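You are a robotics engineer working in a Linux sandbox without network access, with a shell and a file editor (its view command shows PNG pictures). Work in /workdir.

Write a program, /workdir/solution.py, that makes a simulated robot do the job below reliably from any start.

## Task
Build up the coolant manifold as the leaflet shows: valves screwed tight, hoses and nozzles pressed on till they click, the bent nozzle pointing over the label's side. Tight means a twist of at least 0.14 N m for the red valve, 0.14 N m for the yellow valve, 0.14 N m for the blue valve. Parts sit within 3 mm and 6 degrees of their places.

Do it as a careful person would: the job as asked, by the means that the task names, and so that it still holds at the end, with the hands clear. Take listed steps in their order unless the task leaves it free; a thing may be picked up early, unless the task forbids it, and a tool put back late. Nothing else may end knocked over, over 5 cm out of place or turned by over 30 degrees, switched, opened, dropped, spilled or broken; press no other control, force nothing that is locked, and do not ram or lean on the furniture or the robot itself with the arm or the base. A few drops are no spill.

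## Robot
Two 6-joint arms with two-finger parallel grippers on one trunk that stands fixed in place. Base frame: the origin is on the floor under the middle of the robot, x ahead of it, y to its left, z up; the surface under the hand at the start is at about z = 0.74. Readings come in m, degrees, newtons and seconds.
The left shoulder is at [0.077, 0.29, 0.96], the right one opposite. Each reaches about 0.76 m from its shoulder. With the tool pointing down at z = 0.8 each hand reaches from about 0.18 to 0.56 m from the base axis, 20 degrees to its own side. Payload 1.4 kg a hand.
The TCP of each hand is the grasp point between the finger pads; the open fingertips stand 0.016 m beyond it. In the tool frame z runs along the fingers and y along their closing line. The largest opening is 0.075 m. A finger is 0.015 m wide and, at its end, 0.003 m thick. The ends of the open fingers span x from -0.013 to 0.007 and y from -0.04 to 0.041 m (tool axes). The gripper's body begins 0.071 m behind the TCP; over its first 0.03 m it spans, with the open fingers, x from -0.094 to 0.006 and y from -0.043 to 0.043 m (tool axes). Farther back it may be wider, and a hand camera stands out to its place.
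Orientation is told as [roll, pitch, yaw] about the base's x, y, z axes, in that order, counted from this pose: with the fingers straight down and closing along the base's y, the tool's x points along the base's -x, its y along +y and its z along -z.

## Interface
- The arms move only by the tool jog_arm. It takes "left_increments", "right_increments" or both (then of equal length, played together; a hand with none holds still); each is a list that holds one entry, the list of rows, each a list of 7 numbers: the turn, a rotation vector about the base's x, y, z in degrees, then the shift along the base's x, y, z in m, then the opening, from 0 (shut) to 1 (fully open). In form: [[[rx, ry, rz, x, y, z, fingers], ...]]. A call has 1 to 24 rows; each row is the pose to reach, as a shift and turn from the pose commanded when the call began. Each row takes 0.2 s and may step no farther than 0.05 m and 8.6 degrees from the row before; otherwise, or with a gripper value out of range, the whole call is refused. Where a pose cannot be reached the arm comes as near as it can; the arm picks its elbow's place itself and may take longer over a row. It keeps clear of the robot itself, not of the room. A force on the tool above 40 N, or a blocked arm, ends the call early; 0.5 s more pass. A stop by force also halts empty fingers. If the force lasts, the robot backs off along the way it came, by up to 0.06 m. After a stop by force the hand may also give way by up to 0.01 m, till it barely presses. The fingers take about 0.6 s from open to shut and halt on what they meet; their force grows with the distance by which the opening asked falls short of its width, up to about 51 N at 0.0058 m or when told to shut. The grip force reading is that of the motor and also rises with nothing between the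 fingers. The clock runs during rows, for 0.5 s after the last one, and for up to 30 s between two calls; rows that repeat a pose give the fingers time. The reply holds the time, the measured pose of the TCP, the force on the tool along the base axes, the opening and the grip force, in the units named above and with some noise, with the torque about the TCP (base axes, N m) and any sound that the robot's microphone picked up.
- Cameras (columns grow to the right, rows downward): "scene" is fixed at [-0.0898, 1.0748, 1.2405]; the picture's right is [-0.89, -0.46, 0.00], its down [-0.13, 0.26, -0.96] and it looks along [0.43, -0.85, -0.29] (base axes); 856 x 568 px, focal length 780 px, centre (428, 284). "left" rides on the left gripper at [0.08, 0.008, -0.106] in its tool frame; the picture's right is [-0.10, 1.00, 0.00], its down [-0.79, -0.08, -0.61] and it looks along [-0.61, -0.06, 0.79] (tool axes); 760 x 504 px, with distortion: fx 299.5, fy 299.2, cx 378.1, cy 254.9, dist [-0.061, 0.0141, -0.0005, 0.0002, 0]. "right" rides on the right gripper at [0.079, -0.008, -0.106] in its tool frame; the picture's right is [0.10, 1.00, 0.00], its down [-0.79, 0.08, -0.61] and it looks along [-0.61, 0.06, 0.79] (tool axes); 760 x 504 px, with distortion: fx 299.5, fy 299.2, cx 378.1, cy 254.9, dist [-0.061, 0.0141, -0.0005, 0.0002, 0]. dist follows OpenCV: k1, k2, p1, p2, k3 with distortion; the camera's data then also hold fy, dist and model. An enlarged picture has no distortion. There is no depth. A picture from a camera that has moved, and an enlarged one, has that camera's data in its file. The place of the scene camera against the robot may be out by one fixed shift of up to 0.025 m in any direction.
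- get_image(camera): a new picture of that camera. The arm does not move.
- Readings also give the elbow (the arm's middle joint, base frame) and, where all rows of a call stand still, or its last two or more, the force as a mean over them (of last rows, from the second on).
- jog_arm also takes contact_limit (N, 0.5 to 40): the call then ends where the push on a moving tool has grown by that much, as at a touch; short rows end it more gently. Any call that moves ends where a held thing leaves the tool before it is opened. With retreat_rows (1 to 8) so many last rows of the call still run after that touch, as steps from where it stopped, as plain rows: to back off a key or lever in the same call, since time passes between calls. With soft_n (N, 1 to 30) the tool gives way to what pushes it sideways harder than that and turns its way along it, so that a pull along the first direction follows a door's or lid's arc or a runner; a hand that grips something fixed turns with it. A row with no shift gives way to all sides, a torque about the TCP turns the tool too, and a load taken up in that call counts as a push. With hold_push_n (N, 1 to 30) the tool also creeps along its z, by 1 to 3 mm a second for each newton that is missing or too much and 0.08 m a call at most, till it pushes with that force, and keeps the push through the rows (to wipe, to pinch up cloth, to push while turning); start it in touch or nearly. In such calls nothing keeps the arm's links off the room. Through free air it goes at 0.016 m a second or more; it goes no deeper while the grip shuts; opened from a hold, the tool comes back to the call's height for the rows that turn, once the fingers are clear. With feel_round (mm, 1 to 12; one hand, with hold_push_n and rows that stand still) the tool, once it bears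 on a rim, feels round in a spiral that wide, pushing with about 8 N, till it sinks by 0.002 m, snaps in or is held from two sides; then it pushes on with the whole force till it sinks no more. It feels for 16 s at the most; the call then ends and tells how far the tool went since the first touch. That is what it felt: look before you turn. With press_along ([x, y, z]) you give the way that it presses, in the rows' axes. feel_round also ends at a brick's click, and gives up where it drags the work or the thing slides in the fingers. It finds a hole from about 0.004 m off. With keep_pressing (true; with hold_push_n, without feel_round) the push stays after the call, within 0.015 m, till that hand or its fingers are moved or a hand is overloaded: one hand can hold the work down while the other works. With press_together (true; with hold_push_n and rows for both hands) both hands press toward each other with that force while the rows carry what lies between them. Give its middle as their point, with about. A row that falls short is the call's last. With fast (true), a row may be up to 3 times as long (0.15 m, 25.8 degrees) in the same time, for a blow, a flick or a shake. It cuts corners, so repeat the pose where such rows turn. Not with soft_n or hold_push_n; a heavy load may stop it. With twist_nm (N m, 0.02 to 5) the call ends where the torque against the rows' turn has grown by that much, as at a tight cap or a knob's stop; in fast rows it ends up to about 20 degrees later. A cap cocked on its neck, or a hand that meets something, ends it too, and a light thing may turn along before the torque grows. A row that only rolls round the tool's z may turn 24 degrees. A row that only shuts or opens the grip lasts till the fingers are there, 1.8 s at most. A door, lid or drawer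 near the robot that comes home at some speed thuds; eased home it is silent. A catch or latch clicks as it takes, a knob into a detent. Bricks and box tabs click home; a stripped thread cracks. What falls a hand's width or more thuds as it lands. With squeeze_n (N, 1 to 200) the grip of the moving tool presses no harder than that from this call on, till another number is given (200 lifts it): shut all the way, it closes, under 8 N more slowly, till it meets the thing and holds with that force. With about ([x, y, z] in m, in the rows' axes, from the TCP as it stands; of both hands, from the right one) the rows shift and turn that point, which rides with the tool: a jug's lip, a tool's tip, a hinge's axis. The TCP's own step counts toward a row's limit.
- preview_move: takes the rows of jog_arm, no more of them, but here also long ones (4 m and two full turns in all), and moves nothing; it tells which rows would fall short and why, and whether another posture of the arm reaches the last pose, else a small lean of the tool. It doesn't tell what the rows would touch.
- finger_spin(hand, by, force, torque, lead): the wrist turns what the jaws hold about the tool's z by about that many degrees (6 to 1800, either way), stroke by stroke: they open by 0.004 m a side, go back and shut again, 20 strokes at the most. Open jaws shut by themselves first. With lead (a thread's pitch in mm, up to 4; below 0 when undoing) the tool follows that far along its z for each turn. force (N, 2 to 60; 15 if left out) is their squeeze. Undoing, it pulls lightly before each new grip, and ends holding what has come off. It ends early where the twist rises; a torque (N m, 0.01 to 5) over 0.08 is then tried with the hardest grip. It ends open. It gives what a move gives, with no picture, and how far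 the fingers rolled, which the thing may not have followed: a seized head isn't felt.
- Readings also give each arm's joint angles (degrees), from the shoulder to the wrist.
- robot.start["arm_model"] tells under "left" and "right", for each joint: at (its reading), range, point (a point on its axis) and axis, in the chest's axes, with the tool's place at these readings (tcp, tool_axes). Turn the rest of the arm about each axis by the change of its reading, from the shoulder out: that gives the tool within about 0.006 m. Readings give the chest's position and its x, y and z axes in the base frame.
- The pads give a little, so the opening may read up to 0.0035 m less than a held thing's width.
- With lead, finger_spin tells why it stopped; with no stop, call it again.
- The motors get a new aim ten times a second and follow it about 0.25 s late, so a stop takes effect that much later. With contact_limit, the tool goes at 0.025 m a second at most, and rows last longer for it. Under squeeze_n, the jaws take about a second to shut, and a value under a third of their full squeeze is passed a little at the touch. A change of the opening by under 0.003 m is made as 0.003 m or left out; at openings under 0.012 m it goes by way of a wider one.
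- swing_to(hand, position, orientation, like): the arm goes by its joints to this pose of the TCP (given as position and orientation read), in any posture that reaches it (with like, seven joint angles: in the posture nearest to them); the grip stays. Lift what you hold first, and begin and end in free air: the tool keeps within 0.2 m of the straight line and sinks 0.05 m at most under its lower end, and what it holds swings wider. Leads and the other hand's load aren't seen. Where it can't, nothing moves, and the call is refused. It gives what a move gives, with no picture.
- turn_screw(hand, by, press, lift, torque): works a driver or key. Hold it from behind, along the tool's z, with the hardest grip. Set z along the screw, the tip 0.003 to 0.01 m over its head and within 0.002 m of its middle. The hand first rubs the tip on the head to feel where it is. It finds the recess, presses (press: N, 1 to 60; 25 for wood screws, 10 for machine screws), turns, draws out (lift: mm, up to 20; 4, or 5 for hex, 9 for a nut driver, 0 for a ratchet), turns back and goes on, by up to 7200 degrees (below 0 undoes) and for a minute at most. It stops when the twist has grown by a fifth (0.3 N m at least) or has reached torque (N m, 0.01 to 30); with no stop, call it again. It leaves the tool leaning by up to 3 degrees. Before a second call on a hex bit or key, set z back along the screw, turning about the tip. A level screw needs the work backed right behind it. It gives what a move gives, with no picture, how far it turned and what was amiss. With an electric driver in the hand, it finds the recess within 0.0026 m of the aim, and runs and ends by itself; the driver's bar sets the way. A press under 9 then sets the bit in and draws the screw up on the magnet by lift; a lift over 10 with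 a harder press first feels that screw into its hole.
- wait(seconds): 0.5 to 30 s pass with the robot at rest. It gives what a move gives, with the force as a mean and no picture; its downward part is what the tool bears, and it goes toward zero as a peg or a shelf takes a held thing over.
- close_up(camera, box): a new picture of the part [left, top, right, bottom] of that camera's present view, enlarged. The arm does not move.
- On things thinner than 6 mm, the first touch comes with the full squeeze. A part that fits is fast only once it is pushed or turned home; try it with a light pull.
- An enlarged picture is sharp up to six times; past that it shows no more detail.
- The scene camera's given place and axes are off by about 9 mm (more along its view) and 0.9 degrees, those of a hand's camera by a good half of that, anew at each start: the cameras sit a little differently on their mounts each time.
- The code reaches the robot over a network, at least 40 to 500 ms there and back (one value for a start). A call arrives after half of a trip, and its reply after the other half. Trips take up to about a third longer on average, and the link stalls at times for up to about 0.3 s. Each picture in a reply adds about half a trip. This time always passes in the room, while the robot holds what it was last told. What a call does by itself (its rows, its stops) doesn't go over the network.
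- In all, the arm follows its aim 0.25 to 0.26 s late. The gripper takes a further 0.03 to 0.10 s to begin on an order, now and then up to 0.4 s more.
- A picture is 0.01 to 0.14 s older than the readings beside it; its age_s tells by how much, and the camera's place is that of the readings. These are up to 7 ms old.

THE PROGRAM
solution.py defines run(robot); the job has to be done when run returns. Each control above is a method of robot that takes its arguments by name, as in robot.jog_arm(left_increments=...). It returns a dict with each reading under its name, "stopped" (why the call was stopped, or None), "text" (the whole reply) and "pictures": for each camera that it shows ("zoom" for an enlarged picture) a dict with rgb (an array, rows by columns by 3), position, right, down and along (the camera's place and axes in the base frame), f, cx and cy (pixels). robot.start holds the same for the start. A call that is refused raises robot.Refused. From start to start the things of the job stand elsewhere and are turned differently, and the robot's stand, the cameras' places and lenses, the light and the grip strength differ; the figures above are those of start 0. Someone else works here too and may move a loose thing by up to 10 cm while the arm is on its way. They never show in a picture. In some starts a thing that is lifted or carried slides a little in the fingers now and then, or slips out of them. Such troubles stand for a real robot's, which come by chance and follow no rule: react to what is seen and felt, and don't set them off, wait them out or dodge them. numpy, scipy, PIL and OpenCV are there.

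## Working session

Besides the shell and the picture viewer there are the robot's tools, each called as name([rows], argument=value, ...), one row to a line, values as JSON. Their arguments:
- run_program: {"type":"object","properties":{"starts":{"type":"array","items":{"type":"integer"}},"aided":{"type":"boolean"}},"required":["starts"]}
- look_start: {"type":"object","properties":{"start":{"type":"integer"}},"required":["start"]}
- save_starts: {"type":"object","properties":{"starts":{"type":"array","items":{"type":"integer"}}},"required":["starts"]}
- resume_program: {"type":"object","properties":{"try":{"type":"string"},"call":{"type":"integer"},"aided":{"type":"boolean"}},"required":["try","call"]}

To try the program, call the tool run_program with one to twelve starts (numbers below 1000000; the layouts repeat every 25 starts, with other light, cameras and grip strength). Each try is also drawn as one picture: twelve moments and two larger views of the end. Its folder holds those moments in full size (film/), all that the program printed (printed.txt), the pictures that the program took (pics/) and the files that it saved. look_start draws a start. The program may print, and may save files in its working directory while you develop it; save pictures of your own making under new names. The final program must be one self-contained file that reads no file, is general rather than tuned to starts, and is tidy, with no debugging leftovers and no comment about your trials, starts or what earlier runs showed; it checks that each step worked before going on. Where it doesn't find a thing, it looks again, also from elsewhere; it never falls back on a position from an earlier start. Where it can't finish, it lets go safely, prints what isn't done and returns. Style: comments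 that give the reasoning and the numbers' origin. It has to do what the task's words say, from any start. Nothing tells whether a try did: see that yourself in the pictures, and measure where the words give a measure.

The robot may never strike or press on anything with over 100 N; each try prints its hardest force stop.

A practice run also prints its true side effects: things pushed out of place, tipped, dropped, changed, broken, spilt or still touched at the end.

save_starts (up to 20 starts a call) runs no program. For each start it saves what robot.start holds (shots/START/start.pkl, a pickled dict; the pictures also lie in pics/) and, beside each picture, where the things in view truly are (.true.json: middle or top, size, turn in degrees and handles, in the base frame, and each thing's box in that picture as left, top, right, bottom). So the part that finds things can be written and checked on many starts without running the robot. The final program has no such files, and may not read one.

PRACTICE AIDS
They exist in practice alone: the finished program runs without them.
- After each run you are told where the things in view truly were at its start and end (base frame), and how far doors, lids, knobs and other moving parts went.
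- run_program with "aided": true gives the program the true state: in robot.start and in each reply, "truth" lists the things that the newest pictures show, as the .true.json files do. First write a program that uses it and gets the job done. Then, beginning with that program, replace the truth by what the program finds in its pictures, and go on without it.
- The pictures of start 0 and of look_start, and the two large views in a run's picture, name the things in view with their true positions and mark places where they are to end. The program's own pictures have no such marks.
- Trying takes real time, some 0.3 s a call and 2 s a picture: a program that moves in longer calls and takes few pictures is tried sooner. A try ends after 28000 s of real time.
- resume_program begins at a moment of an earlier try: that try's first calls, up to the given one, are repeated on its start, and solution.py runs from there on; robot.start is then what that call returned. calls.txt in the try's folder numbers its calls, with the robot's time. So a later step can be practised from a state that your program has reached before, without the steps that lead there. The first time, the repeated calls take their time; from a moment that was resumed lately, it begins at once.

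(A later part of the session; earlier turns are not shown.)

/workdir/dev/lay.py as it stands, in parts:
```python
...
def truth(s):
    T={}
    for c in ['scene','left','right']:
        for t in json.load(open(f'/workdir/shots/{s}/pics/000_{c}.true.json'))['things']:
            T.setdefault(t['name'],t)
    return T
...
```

```bash
cd /workdir/dev; cat world.py e11.py off.py mock.py mk.py lay.py
```

```text
from parts import *
#BEGIN
def solid(x, y, z, radius=0.0):
    """A box (ranges in mm) whose sides are grown by radius; with no extent in x and y it is a cylinder."""
    low, high = np.array([x, y, z], float).T / 1000
    return pose(p=(low + high) / 2), (high - low) / 2, radius / 1000


def cylinder(z0, z1, radius, y=0.0):
    return solid((0, 0), (y, y), (z0, z1), radius)


def solids_of(kind, T):
    length = kind.length * 1000
    own = {'valve': [cylinder(9, 23, 13.9), cylinder(23, 49, 12.2), cylinder(0, 61, 7)],
           'hose': [cylinder(0, length - 16, 11), cylinder(0, length, 7)],
           'nozzle': [cylinder(0, 17, 11), cylinder(0, length, 6.5)]}[kind.family]
    if not kind.round:
        own.append(solid((0, 0), (-13, 13), (27, 43), 3) if kind.colour == 'yellow' else solid((-18, 0), (0, 0), (25, 34), 4))
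    return [(T @ frame, half, radius) for frame, half, radius in own]


MANIFOLD_SOLIDS = ([solid((-19.5, 19.5), (-105, 105), (-20, BLOCK_TOP)), solid((-23.5, 23.5), (-129, 129), (-20, 3)),
                    solid((-15, 15), (-123, 123), (-20, 6)), solid((-8, 8), (-113, -105), (-20, 22))]
                   + [cylinder(0, RING_TOP, RING_RADIUS, port[1] * 1000) for port in PORTS.values()])
STAND = solid((-300, 165), (-500, 500), (0, 900))


def distance_to(solids, P):
    nearest = np.full(P.shape[:-1], 1.0)
    for frame, half, radius in solids:
        d = np.abs((P - frame[:3, 3]) @ frame[:3, :3]) - half
        across = np.hypot(np.maximum(d[..., 0], 0), np.maximum(d[..., 1], 0)) + np.minimum(np.maximum(d[..., 0], d[..., 1]), 0) - radius
        nearest = np.minimum(nearest, np.hypot(np.maximum(across, 0), np.maximum(d[..., 2], 0)) + np.minimum(np.maximum(across, d[..., 2]), 0))
    return nearest


def hand_balls(gap):
    """The hand as balls (x, y, z, radius) in the tool frame; the fingers' balls are points on their faces."""
    balls = []
    for back in (0, 7, 15, 24, 35, 50, 68, 87):
        edge, thick = -11 - back * 83 / 87, 3.5 + 0.2 * back + 0.0015 * back ** 2
        for x in np.linspace(6, edge, 3 + back // 15):
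            balls += [(x, side * (gap * 500 + out), 16 - back, 0) for side in (-1, 1) for out in (0, thick)]
    balls += [(x, y, -86, 18) for x in (-80, -44, -8) for y in (-30, 0, 30)]
    balls += [(-44, 0, -125, 42), (-44, 0, -175, 50), (20, 0, -122, 13), (50, 0, -118, 13), (85, 0, -112, 21)]
    return np.array(balls) / 1000


class Clutter:
    """A height map of all that stands on the bench and is neither the manifold nor a part."""
    CELL, CORNER, SHAPE = 0.0025, np.array([0.15, -0.7]), (320, 560)
    LEVELS = np.r_[0.016, 0.024, np.arange(0.035, 0.3, 0.03)]

    def __init__(self):
        self.grid = self.CORNER + self.CELL * np.stack(np.indices(self.SHAPE), -1)
        self.votes = np.zeros(self.SHAPE + (4,), np.float32)
        self.distances = None

    def add(self, view, known, weight=1.0):
        """A cell is taken where the picture shows no bench both at its foot and 10 mm over it."""
        C = view.camera
        bench = np.maximum(view.map('bench'), known)
        level = np.median(view.smooth[::4, ::4, 1][view.map('bench')[::4, ::4] > 0.5].tolist() or [120])
        paper = view.map('wood') < 0.5
        paper = (paper & (view.smooth.min(2) > 1.15 * level)).astype(np.float32)
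        free, usable = 0, 1
        for height in (0.001, 0.011):
            P = apply(inv(C), np.concatenate([self.grid, np.full(self.SHAPE + (1,), TABLE + height)], -1))
            uv = view.project(P)
            inside = view.inside(uv, 2) & (P[..., 2] > 0.55 * np.linalg.norm(P, axis=-1))
            free = np.maximum(free, inside * (sample(view.map('bench'), uv) > 0.5))
            usable = usable * inside * (sample(known, uv) == 0)
        usable = np.maximum(usable, free)
        steep = weight * usable * ((C[2, 3] - TABLE) / np.linalg.norm(P, axis=-1)) ** 4
        taken = 1 - free
        self.votes += np.stack([2 * free, taken, taken * sample(view.map('wood'), uv), taken * sample(paper, uv)], -1) * steep[..., None]
        self.distances = None

    def heights(self):
        free, taken, wood, paper = np.moveaxis(self.votes, -1, 0)
        solid_ = cv2.morphologyEx((taken > free).astype(np.uint8), cv2.MORPH_OPEN, np.ones((3, 3), np.uint8))
        share = lambda votes: cv2.blur(votes * solid_, (9, 9)) / (cv2.blur(taken * solid_, (9, 9)) + 1e-9)
        heights = np.where(share(wood) > 0.3, 0.016, 0.035) * solid_
        heights[cv2.distanceTransform(solid_, cv2.DIST_L2, 5) * self.CELL > 0.022] += 0.008
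        sheet = cv2.morphologyEx((solid_ * share(paper) > 0.3).astype(np.uint8), cv2.MORPH_OPEN, np.ones((9, 9), np.uint8))
        sheet[self.grid[..., 0] < 0.5] = 0
        behind = np.maximum.accumulate(grown(sheet, 4) & grown(solid_, 0), 0)
        return np.maximum(heights, np.minimum(1.4 * self.CELL * behind.cumsum(0), 0.29))

    def distance(self, P):
        if self.distances is None:
            heights = self.heights()
            self.distances = np.stack([cv2.distanceTransform((heights <= below).astype(np.uint8), cv2.DIST_L2, 5)
                                       for below in np.r_[0, self.LEVELS[:-1] + 1e-4]], -1) * self.CELL - self.CELL
        i, j = np.moveaxis(np.clip(np.round((P[..., :2] - self.CORNER) / self.CELL), 0, np.array(self.SHAPE) - 1).astype(int), -1, 0)
        across, over = np.minimum(self.distances[i, j], 1), (P[..., 2:] - TABLE - self.LEVELS).astype(np.float32)
        return np.where((across > 0) & (over > 0), np.hypot(across, over), np.maximum(across, over)).min(-1)


class World:
    def __init__(self, calibration):
        self.calibration, self.clutter = calibration, Clutter()
        self.loose, self.built = {}, {}

    @property
    def manifold(self):
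        return self.calibration.manifold

    def fixed_body(self):
        return MANIFOLD + [piece for kind, T in self.built.items() for piece in placed(kind.body, T)]

    def solids(self, without=()):
        M = self.manifold
        things = [(kind, M @ T) for kind, T in self.built.items()] + list(self.loose.items())
        return ([STAND] + [(M @ frame, half, radius) for frame, half, radius in MANIFOLD_SOLIDS]
                + [piece for kind, T in things if kind not in without for piece in solids_of(kind, T)])

    def distance(self, P, without=()):
        """From points to the nearest thing on the bench, or 0.06 where nothing is nearer than that."""
        nearest = np.minimum(self.clutter.distance(P), 0.11)
        flat, out = P.reshape(-1, 3), nearest.reshape(-1)
        for piece in self.solids(without):
            reach = np.abs(piece[0][:3, :3]) @ (piece[1] + [piece[2], piece[2], 0]) + 0.08
            near = np.nonzero((np.abs(flat - piece[0][:3, 3]) < reach).all(1))[0]
            out[near] = np.minimum(out[near], distance_to([piece], flat[near]))
        return nearest

    def clearance(self, T, balls, without=(), floor=True):
        P = apply(T, balls[:, :3])
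        nearest = self.distance(P, without)
        return ((np.minimum(nearest, P[..., 2] - TABLE) if floor else nearest) - balls[:, 3]).min(-1)

    def route(self, arm, goal, balls, without=()):
        """Joint waypoints to the goal that keep 30 mm from everything, except as they leave and arrive."""
        start, lift = arm.q, np.array([0, -1.0, 0, 0, 0, 0])
        high = np.array([0, -10, 95, 20, 0, 0])
        routes = [[goal]] + [[(start + goal) / 2 + angle * lift, goal] for angle in (8, 16, 26)]
        routes += [[start + a * lift, goal + b * lift, goal] for a, b in ((8, 8), (4, 18), (18, 4), (18, 18), (30, 30), (45, 45))]
        for keep in ([1, 0, 0, 0, 1, 1], [1, 0, 0, 1, 1, 1], [1, 0.5, 0.5, 0.5, 1, 1]):
            routes.append([high + keep * (start - high), high + keep * (goal - high), goal])
        best = None
        for route in routes:
            T = arm.fk(subdivide(arm.hand, [start] + route, 0.015, 6))
            room = self.clearance(T, balls, without)
            gone = np.r_[0, np.cumsum(np.linalg.norm(np.diff(T[:, :3, 3], axis=0), axis=1))]
            needed = np.minimum(0.03, np.minimum(0.7 * room[0] + 0.15 * gone, 0.7 * room[-1] + 0.15 * (gone[-1] - gone)))
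            spare = (room - needed)[1:-1].min(initial=1.0)
            if best is None or spare > best[0]:
                best = spare, route
            if spare >= 0:
                break
        return best[1]
def raw(v): return dict(hand=v.arm.hand,gap=v.gap,way=v.way,read=v.read,jpg=cv2.imencode('.png',v.rgb.astype('u1'))[1],f=v.f,centre=v.centre,dist=v.dist)
def run(robot):
    latest=dict(robot.start); arms=[Arm(robot,h,latest) for h in SIDE]; cal=Calibration(arms); log=[]; out=open('out.txt','w')
    park=lambda a: a.follow([PARK*[SIDE[a.hand],1,1,1,1,1]])
    park(arms[1]); RP=np.vstack([p for p,_ in RINGS])
    def sight(a,tag):
        v=a.look(apply(cal.manifold,RP),0.03 if len(cal.sightings[a])<3 else 0.015); f=find_rings(v); log.append((tag,raw(v)))
        if f: cal.add(v,*f)
        print(a.hand,tag,bool(f),np.round(cal.place,1),np.round(a.errors,1),file=out)
    for a in arms:
        s=SIDE[a.hand]; V=[]
        for p,hd,lean in SURVEY:
            q,m=ik(a.hand,tool_pose(np.array(p)*[1,s,1],hd*s,lean)); r=a.follow([q],hold=3)
            if r['stopped'] or m<10: print('odd',p,m,r['stopped'],file=out)
            v=a.look(); V.append(v); log.append(('wide',raw(v))); f=find_rings(v)
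            if f: cal.add(v,*f)
            print(a.hand,'wide',bool(f),file=out)
        a.tips=find_tips(V)
        if cal.place is None: continue
        P=cal.manifold[:3,3]+[0,0,0.035]; rng=np.random.default_rng(0); n=4000
        R=rot(np.outer(rng.uniform(-80,80,n),UP))@rot(np.outer(rng.uniform(-35,35,n),[1,0,0]))@rot(np.outer(-rng.uniform(-10,60,n),[0,1,0]))@DOWN
        T=pose(R,P-R@(np.array([0.08,0,-0.106])+0.0)-(R@unit([-0.25,0,1]))*rng.uniform(0.24,0.34,(n,1)))
        q,m=ik(a.hand,T); ok=(m>12)&(T[:,2,3]>0.93)&(apply(T,[[0.08,0,-0.106]])[:,0,2]>0.92)&(T[:,0,3]>0.27)
        q=q[ok]; used=[x[0] for x in cal.sightings[a]]+[a.q]; chosen=[]
        for k in range(5):
            i=np.linalg.norm(q[:,None]-np.array(used+chosen),axis=2).min(1).argmax(); chosen.append(q[i])
        for q in sorted(chosen,key=lambda q:q[5]):
            r=a.follow([q],hold=3); sight(a,'zoom')
            if r['stopped']: print('odd',q,r['stopped'],file=out)
        park(a)
    pickle.dump(dict(log=log,start={k:v for k,v in robot.start.items()}),open('log.pkl','wb')); out.close()
import sys,glob,os; sys.path.insert(0,'/workdir/dev')
from calib import *
from mont import mont
from lay import truth
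np.set_printoptions(precision=1,suppress=True,linewidth=200)
class FakeRobot: pass
def view_of(arms,d):
    a=[a for a in arms if a.hand==d['hand']][0]; v=View.__new__(View)
    Picture.__init__(v,dict(rgb=cv2.imdecode(d['jpg'],1),f=d['f'][0],fy=d['f'][1],cx=d['centre'][0]+.5,cy=d['centre'][1]+.5,dist=d['dist']),a.cast)
    v.arm,v.gap,v.way,v.read=a,d['gap'],d['way'],d['read']; return v
def load(folder):
    L=pickle.load(open(folder+'/log.pkl','rb')); R=FakeRobot(); R.start=L['start']
    arms=[Arm(R,h,dict(R.start)) for h in SIDE]
    return arms,[(t,view_of(arms,d)) for t,d in L['log']]
def survey_dir(s): return sorted(glob.glob(f'/workdir/runs/02[0-9]_start{s}')+glob.glob(f'/workdir/runs/019_start{s}'))[0]
def calibrated(s,tips=True):
    arms,V=load(survey_dir(s)); cal=Calibration(arms); bad=[]
    for a in arms:
        if tips: a.tips=find_tips([v for t,v in V if t=='wide' and v.arm is a])
    for t,v in V:
        f=find_rings(v)
        if f: cal.add(v,*f)
        elif t=='zoom': bad.append(v)
    return arms,cal,V,bad
import sys,pickle,copy,runpy,os,numpy as np
sys.path.insert(0,'/workdir/dev')
from kin import *
class Mock:
    class Refused(Exception): pass
    def __init__(s,n):
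        s.start=pickle.load(open(f'/workdir/shots/{n}/start.pkl','rb')); s.r={k:v for k,v in s.start.items() if k!='pictures'}
        s.start['truth']=__import__('lay').truth(n); s.start['truth']=list(s.start['truth'].values())
    def jog_arm(s,**kw):
        r=dict(s.r)
        for h in SIDE:
            if h+'_increments' in kw:
                rows=np.array(kw[h+'_increments'][0]); assert len(rows)<=24
                prev=np.zeros(7)
                for x in rows:
                    assert np.linalg.norm(x[3:6]-prev[3:6])<=0.05 and np.linalg.norm(rotvec(rot(x[:3])@rot(prev[:3]).T))<=8.6; prev=x
                T=read_pose(r,h); R=rot(x[:3])@T[:3,:3]
                r[h+'_position']=list(T[:3,3]+x[3:6]); r[h+'_orientation']=list(Rotation.from_matrix(R@DOWN).as_euler('xyz',degrees=True)); r[h+'_finger_gap']=x[6]*0.075
        s.r=r; return r
    def wait(s,**kw): return s.r
    def get_image(s,camera): return {'pictures':{camera:dict(s.start['pictures'][camera])}}
    def close_up(s,camera,box): return {'pictures':{'zoom':dict(s.start['pictures'][camera])}}
if __name__=='__main__':
    os.makedirs('/tmp/mock',exist_ok=True); os.chdir('/tmp/mock')
    runpy.run_path('/workdir/solution.py')['run'](Mock(int(sys.argv[1]))); print('mock ok')
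import sys
out=''
for f in sys.argv[1:]:
    s=open('/workdir/dev/'+f+'.py').read()
    if '#BEGIN' in s: s=s[s.index('#BEGIN')+6:]
    if '#STOP' in s: s=s[:s.index('#STOP')]
    out+=s+'\n'
open('/workdir/solution.py','w').write(out)
import json,pickle,glob,numpy as np
def truth(s):
    T={}
    for c in ['scene','left','right']:
        for t in json.load(open(f'/workdir/shots/{s}/pics/000_{c}.true.json'))['things']:
            T.setdefault(t['name'],t)
    return T
if __name__=='__main__':
    names=set()
    for s in range(40): names|=set(truth(s))
    print(names)
    import matplotlib
```

```bash
cd /workdir; ls; ls runs | tail -20; ls start0 start0/pics; cat shots/0/pics/000_scene.true.json | head -c 5000; cat runs/019_start0/calls.txt | head -40
```

```text
dev
pics
runs
shots
solution.py
start0
013_start4
014_start13
014_start19
014_start22
014_start4
015_start0
015_start27
015_start30
015_start9
016_start0
017_start0
018_start1
019_start0
019_start1
019_start2
019_start3
019_start5
019_start6
019_start7
019_start8
start0:
pics

start0/pics:
000_left.json
000_left.png
000_right.json
000_right.png
000_scene.json
000_scene.png
{"time_s": 0.0, "things": [{"name": "red valve", "centre": [0.535, 0.257, 0.753], "size": [0.028, 0.028, 0.061], "yaw": -179.0, "tilt": 97, "foot_top_z": [0.73, 0.776], "box": [280, 373, 310, 403]}, {"name": "long jointed hose", "centre": [0.586, -0.301, 0.798], "size": [0.022, 0.022, 0.092], "yaw": -105.0, "tilt": 0, "foot_top_z": [0.752, 0.844], "box": [428, 234, 440, 279]}, {"name": "jet nozzle", "centre": [0.587, 0.022, 0.748], "size": [0.022, 0.022, 0.045], "yaw": -7.0, "tilt": 104, "foot_top_z": [0.73, 0.767], "box": [338, 322, 365, 337]}, {"name": "yellow valve", "centre": [0.597, 0.369, 0.753], "size": [0.028, 0.028, 0.061], "yaw":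 -52.0, "tilt": 97, "foot_top_z": [0.733, 0.773], "box": [183, 403, 228, 428]}, {"name": "short jointed hose", "centre": [0.407, -0.34, 0.751], "size": [0.022, 0.022, 0.06], "yaw": -60.0, "tilt": 90, "foot_top_z": [0.74, 0.762], "box": [515, 274, 529, 291]}, {"name": "fan nozzle", "centre": [0.288, -0.251, 0.749], "size": [0.032, 0.022, 0.043], "yaw": -90.0, "tilt": 104, "foot_top_z": [0.733, 0.765], "box": [555, 297, 578, 315]}, {"name": "blue valve", "centre": [0.565, 0.169, 0.753], "size": [0.028, 0.028, 0.061], "yaw": 63.0, "tilt": 97, "foot_top_z": [0.73, 0.776], "box": [299, 349, 322, 375]}, {"name": "medium jointed hose", "centre": [0.43, -0.017, 0.751], "size": [0.022, 0.022, 0.076], "yaw": -55.0, "tilt": 90, "foot_top_z": [0.74, 0.762], "box": [435, 325, 454, 351]}, {"name": "bent nozzle", "centre": [0.586, -0.052, 0.749], "size": [0.022, 0.033, 0.038], "yaw": 165.0, "tilt": 100, "foot_top_z": [0.731, 0.766], "box": [364, 307, 382, 326]}, {"name": "valve block", "centre": [0.47, 0.33, 0.748], "size": [0.17, 0.044, 0.016], "yaw": -90.0, "tilt": 0, "foot_top_z": [0.74, 0.756], "box": [247, 389, 351, 463]}, {"name": "hose board", "centre": [0.602, -0.243, 0.751], "size": [0.18, 0.06, 0.023], "yaw": -105.0, "tilt": 0, "foot_top_z": [0.74, 0.763], "box": [372, 274, 455, 305]}]}1 2.8 s jog_arm
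2 5.7 s jog_arm
3 6.2 s get_image
4 9.0 s jog_arm
5 9.4 s get_image
6 11.8 s jog_arm
7 12.2 s get_image
8 15.2 s jog_arm
9 15.7 s get_image
10 18.1 s jog_arm
11 18.5 s get_image
12 20.9 s jog_arm
13 21.3 s get_image
14 26.0 s jog_arm
15 26.5 s close_up
16 29.2 s jog_arm
17 29.7 s close_up
18 33.3 s jog_arm
19 33.7 s close_up
20 38.1 s jog_arm
21 38.5 s close_up
22 41.4 s jog_arm
23 41.8 s close_up
24 46.1 s jog_arm
25 48.5 s jog_arm
26 49.0 s get_image
27 52.1 s jog_arm
28 52.5 s get_image
29 55.1 s jog_arm
30 55.5 s get_image
31 58.5 s jog_arm
32 59.0 s get_image
33 61.4 s jog_arm
34 61.8 s get_image
35 64.3 s jog_arm
36 64.7 s get_image
37 68.5 s jog_arm
38 68.9 s close_up
39 71.7 s jog_arm
40 72.1 s close_up
```

View /workdir/start0/pics/000_scene.png

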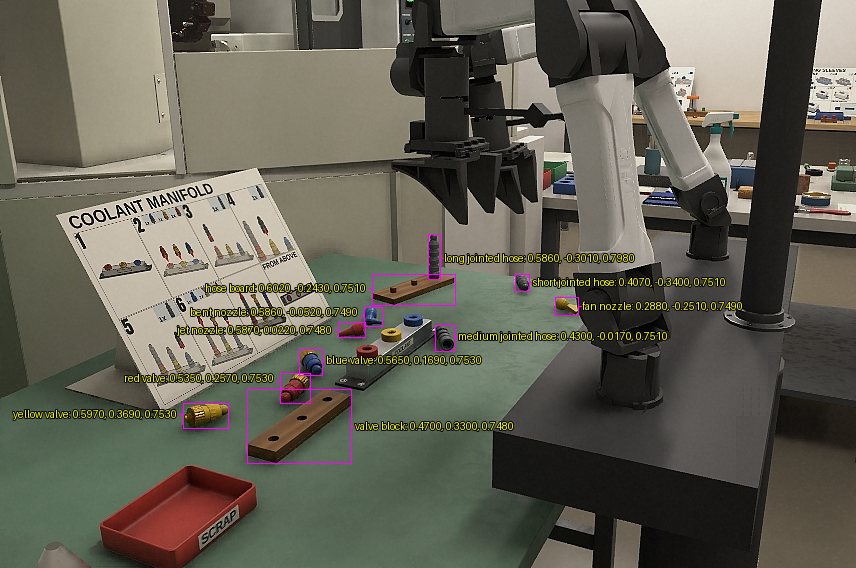

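```bash
cd /workdir/dev; cat > /tmp/far.py <<'E'
import sys; sys.path.insert(0,'/workdir/dev')
from lay import *
rows=[]
for s in range(25):
    T=truth(s)
    for n,t in T.items():
        if 'board' in n or 'block' in n: continue
        c=t['centre']; r=min(np.hypot(c[0]-0.06,c[1]-y) for y in(0.3,-0.3))
        rows.append((round(r,3),s,n,c,t['yaw'],t['tilt']))
rows.sort(reverse=True)
print(len(rows),[ (x,sum(r[0]>x for r in rows)) for x in (0.45,0.5,0.55,0.6,0.65,0.7)])
for r in rows[:32]: print(r)
print([r for r in rows if not(88<r[5]<106) and r[5]!=0])
print(sorted(set((r[2],r[5]) for r in rows)))
for s in range(25,40):
    A,B=truth(s),truth(s-25)
    print(s,max(np.abs(np.array(A[n]['centre'])-B[n]['centre']).max() for n in A if n in B),end='; ')
E
python3 /tmp/far.py
```

```text
252 [(0.45, np.int64(155)), (0.5, np.int64(117)), (0.55, np.int64(69)), (0.6, np.int64(29)), (0.65, np.int64(11)), (0.7, np.int64(2))]
(np.float64(0.747), 19, 'fan nozzle', [0.806, -0.253, 0.749], -65.0, 104)
(np.float64(0.707), 24, 'leaflet', [0.741, 0.11, 0.873], -95.0, 0)
(np.float64(0.698), 10, 'jet nozzle', [0.753, -0.213, 0.748], -150.0, 104)
(np.float64(0.691), 3, 'leaflet', [0.734, 0.146, 0.873], -85.0, 0)
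(np.float64(0.678), 13, 'medium jointed hose', [0.737, -0.327, 0.751], 59.0, 90)
(np.float64(0.672), 23, 'jet nozzle', [0.729, -0.234, 0.748], -63.0, 104)
(np.float64(0.666), 16, 'medium jointed hose', [0.723, -0.359, 0.751], 43.0, 90)
(np.float64(0.665), 9, 'jet nozzle', [0.724, -0.26, 0.748], -74.0, 104)
(np.float64(0.665), 2, 'leaflet', [0.721, 0.229, 0.873], -84.0, 0)
(np.float64(0.662), 17, 'jet nozzle', [0.675, -0.545, 0.748], -32.0, 104)
(np.float64(0.653), 23, 'long jointed hose', [0.678, -0.088, 0.798], -107.0, 0)
(np.float64(0.644), 13, 'fan nozzle', [0.7, -0.369, 0.749], -167.0, 104)
(np.float64(0.642), 19, 'medium jointed hose', [0.702, -0.279, 0.751], 26.0, 90)
(np.float64(0.641), 5, 'fan nozzle', [0.7, -0.328, 0.749], 162.0, 104)
(np.float64(0.641), 1, 'bent nozzle', [0.681, -0.457, 0.749], 130.0, 100)
(np.float64(0.635), 23, 'leaflet', [0.69, 0.377, 0.873], -100.0, 0)
(np.float64(0.628), 2, 'medium jointed hose', [0.656, -0.103, 0.751], 66.0, 90)
(np.float64(0.627), 4, 'medium jointed hose', [0.683, -0.375, 0.76], 44.0, 76)
(np.float64(0.625), 1, 'yellow valve', [0.616, 0.014, 0.753], 125.0, 97)
(np.float64(0.624), 21, 'jet nozzle', [0.683, -0.26, 0.748], -132.0, 104)
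(np.float64(0.624), 16, 'rusty bearing', [0.59, 0.63, 0.746], -90.0, 0)
(np.float64(0.624), 9, 'rusty bearing', [0.59, 0.63, 0.746], -90.0, 0)
(np.float64(0.621), 12, 'jet nozzle', [0.679, -0.255, 0.748], -26.0, 104)
(np.float64(0.619), 6, 'jet nozzle', [0.614, -0.023, 0.748], -141.0, 104)
(np.float64(0.616), 18, 'bent nozzle', [0.604, 0.01, 0.749], -89.0, 100)
(np.float64(0.607), 15, 'bent nozzle', [0.617, 0.058, 0.749], -59.0, 100)
(np.float64(0.607), 14, 'short jointed hose', [0.621, -0.069, 0.751], -9.0, 90)
(np.float64(0.606), 24, 'fan nozzle', [0.665, -0.268, 0.749], 38.0, 104)
(np.float64(0.602), 17, 'short jointed hose', [0.662, -0.286, 0.751], -45.0, 90)
(np.float64(0.599), 1, 'rusty bearing', [0.59, 0.58, 0.746], -90.0, 0)
(np.float64(0.596), 22, 'long jointed hose', [0.656, -0.282, 0.798], -55.0, 0)
(np.float64(0.596), 0, 'jet nozzle', [0.587, 0.022, 0.748], -7.0, 104)
[(np.float64(0.627), 4, 'medium jointed hose', [0.683, -0.375, 0.76], 44.0, 76), (np.float64(0.555), 18, 'yellow valve', [0.613, 0.347, 0.757], 25.0, 80), (np.float64(0.496), 1, 'short jointed hose', [0.555, -0.273, 0.755], -130.0, 81), (np.float64(0.483), 19, 'blue valve', [0.543, 0.31, 0.755], 77.0, 106)]
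[('bent nozzle', 100), ('blue valve', 97), ('blue valve', 106), ('cone head', 0), ('fan nozzle', 98), ('fan nozzle', 104), ('jet nozzle', 104), ('leaflet', 0), ('long jointed hose', 0), ('medium jointed hose', 76), ('medium jointed hose', 90), ('medium jointed hose', 103), ('red valve', 90), ('red valve', 97), ('rusty bearing', 0), ('scrap tray', 0), ('short jointed hose', 81), ('short jointed hose', 90), ('short jointed hose', 98), ('yellow valve', 80), ('yellow valve', 96), ('yellow valve', 97)]
25 0.0010000000000000009; 26 0.0; 27 0.0; 28 0.0010000000000000009; 29 0.0; 30 0.0; 31 0.0010000000000000009; 32 0.0; 33 0.0; 34 0.0; 35 0.0; 36 0.0; 37 0.0; 38 0.0; 39 0.0; 
```

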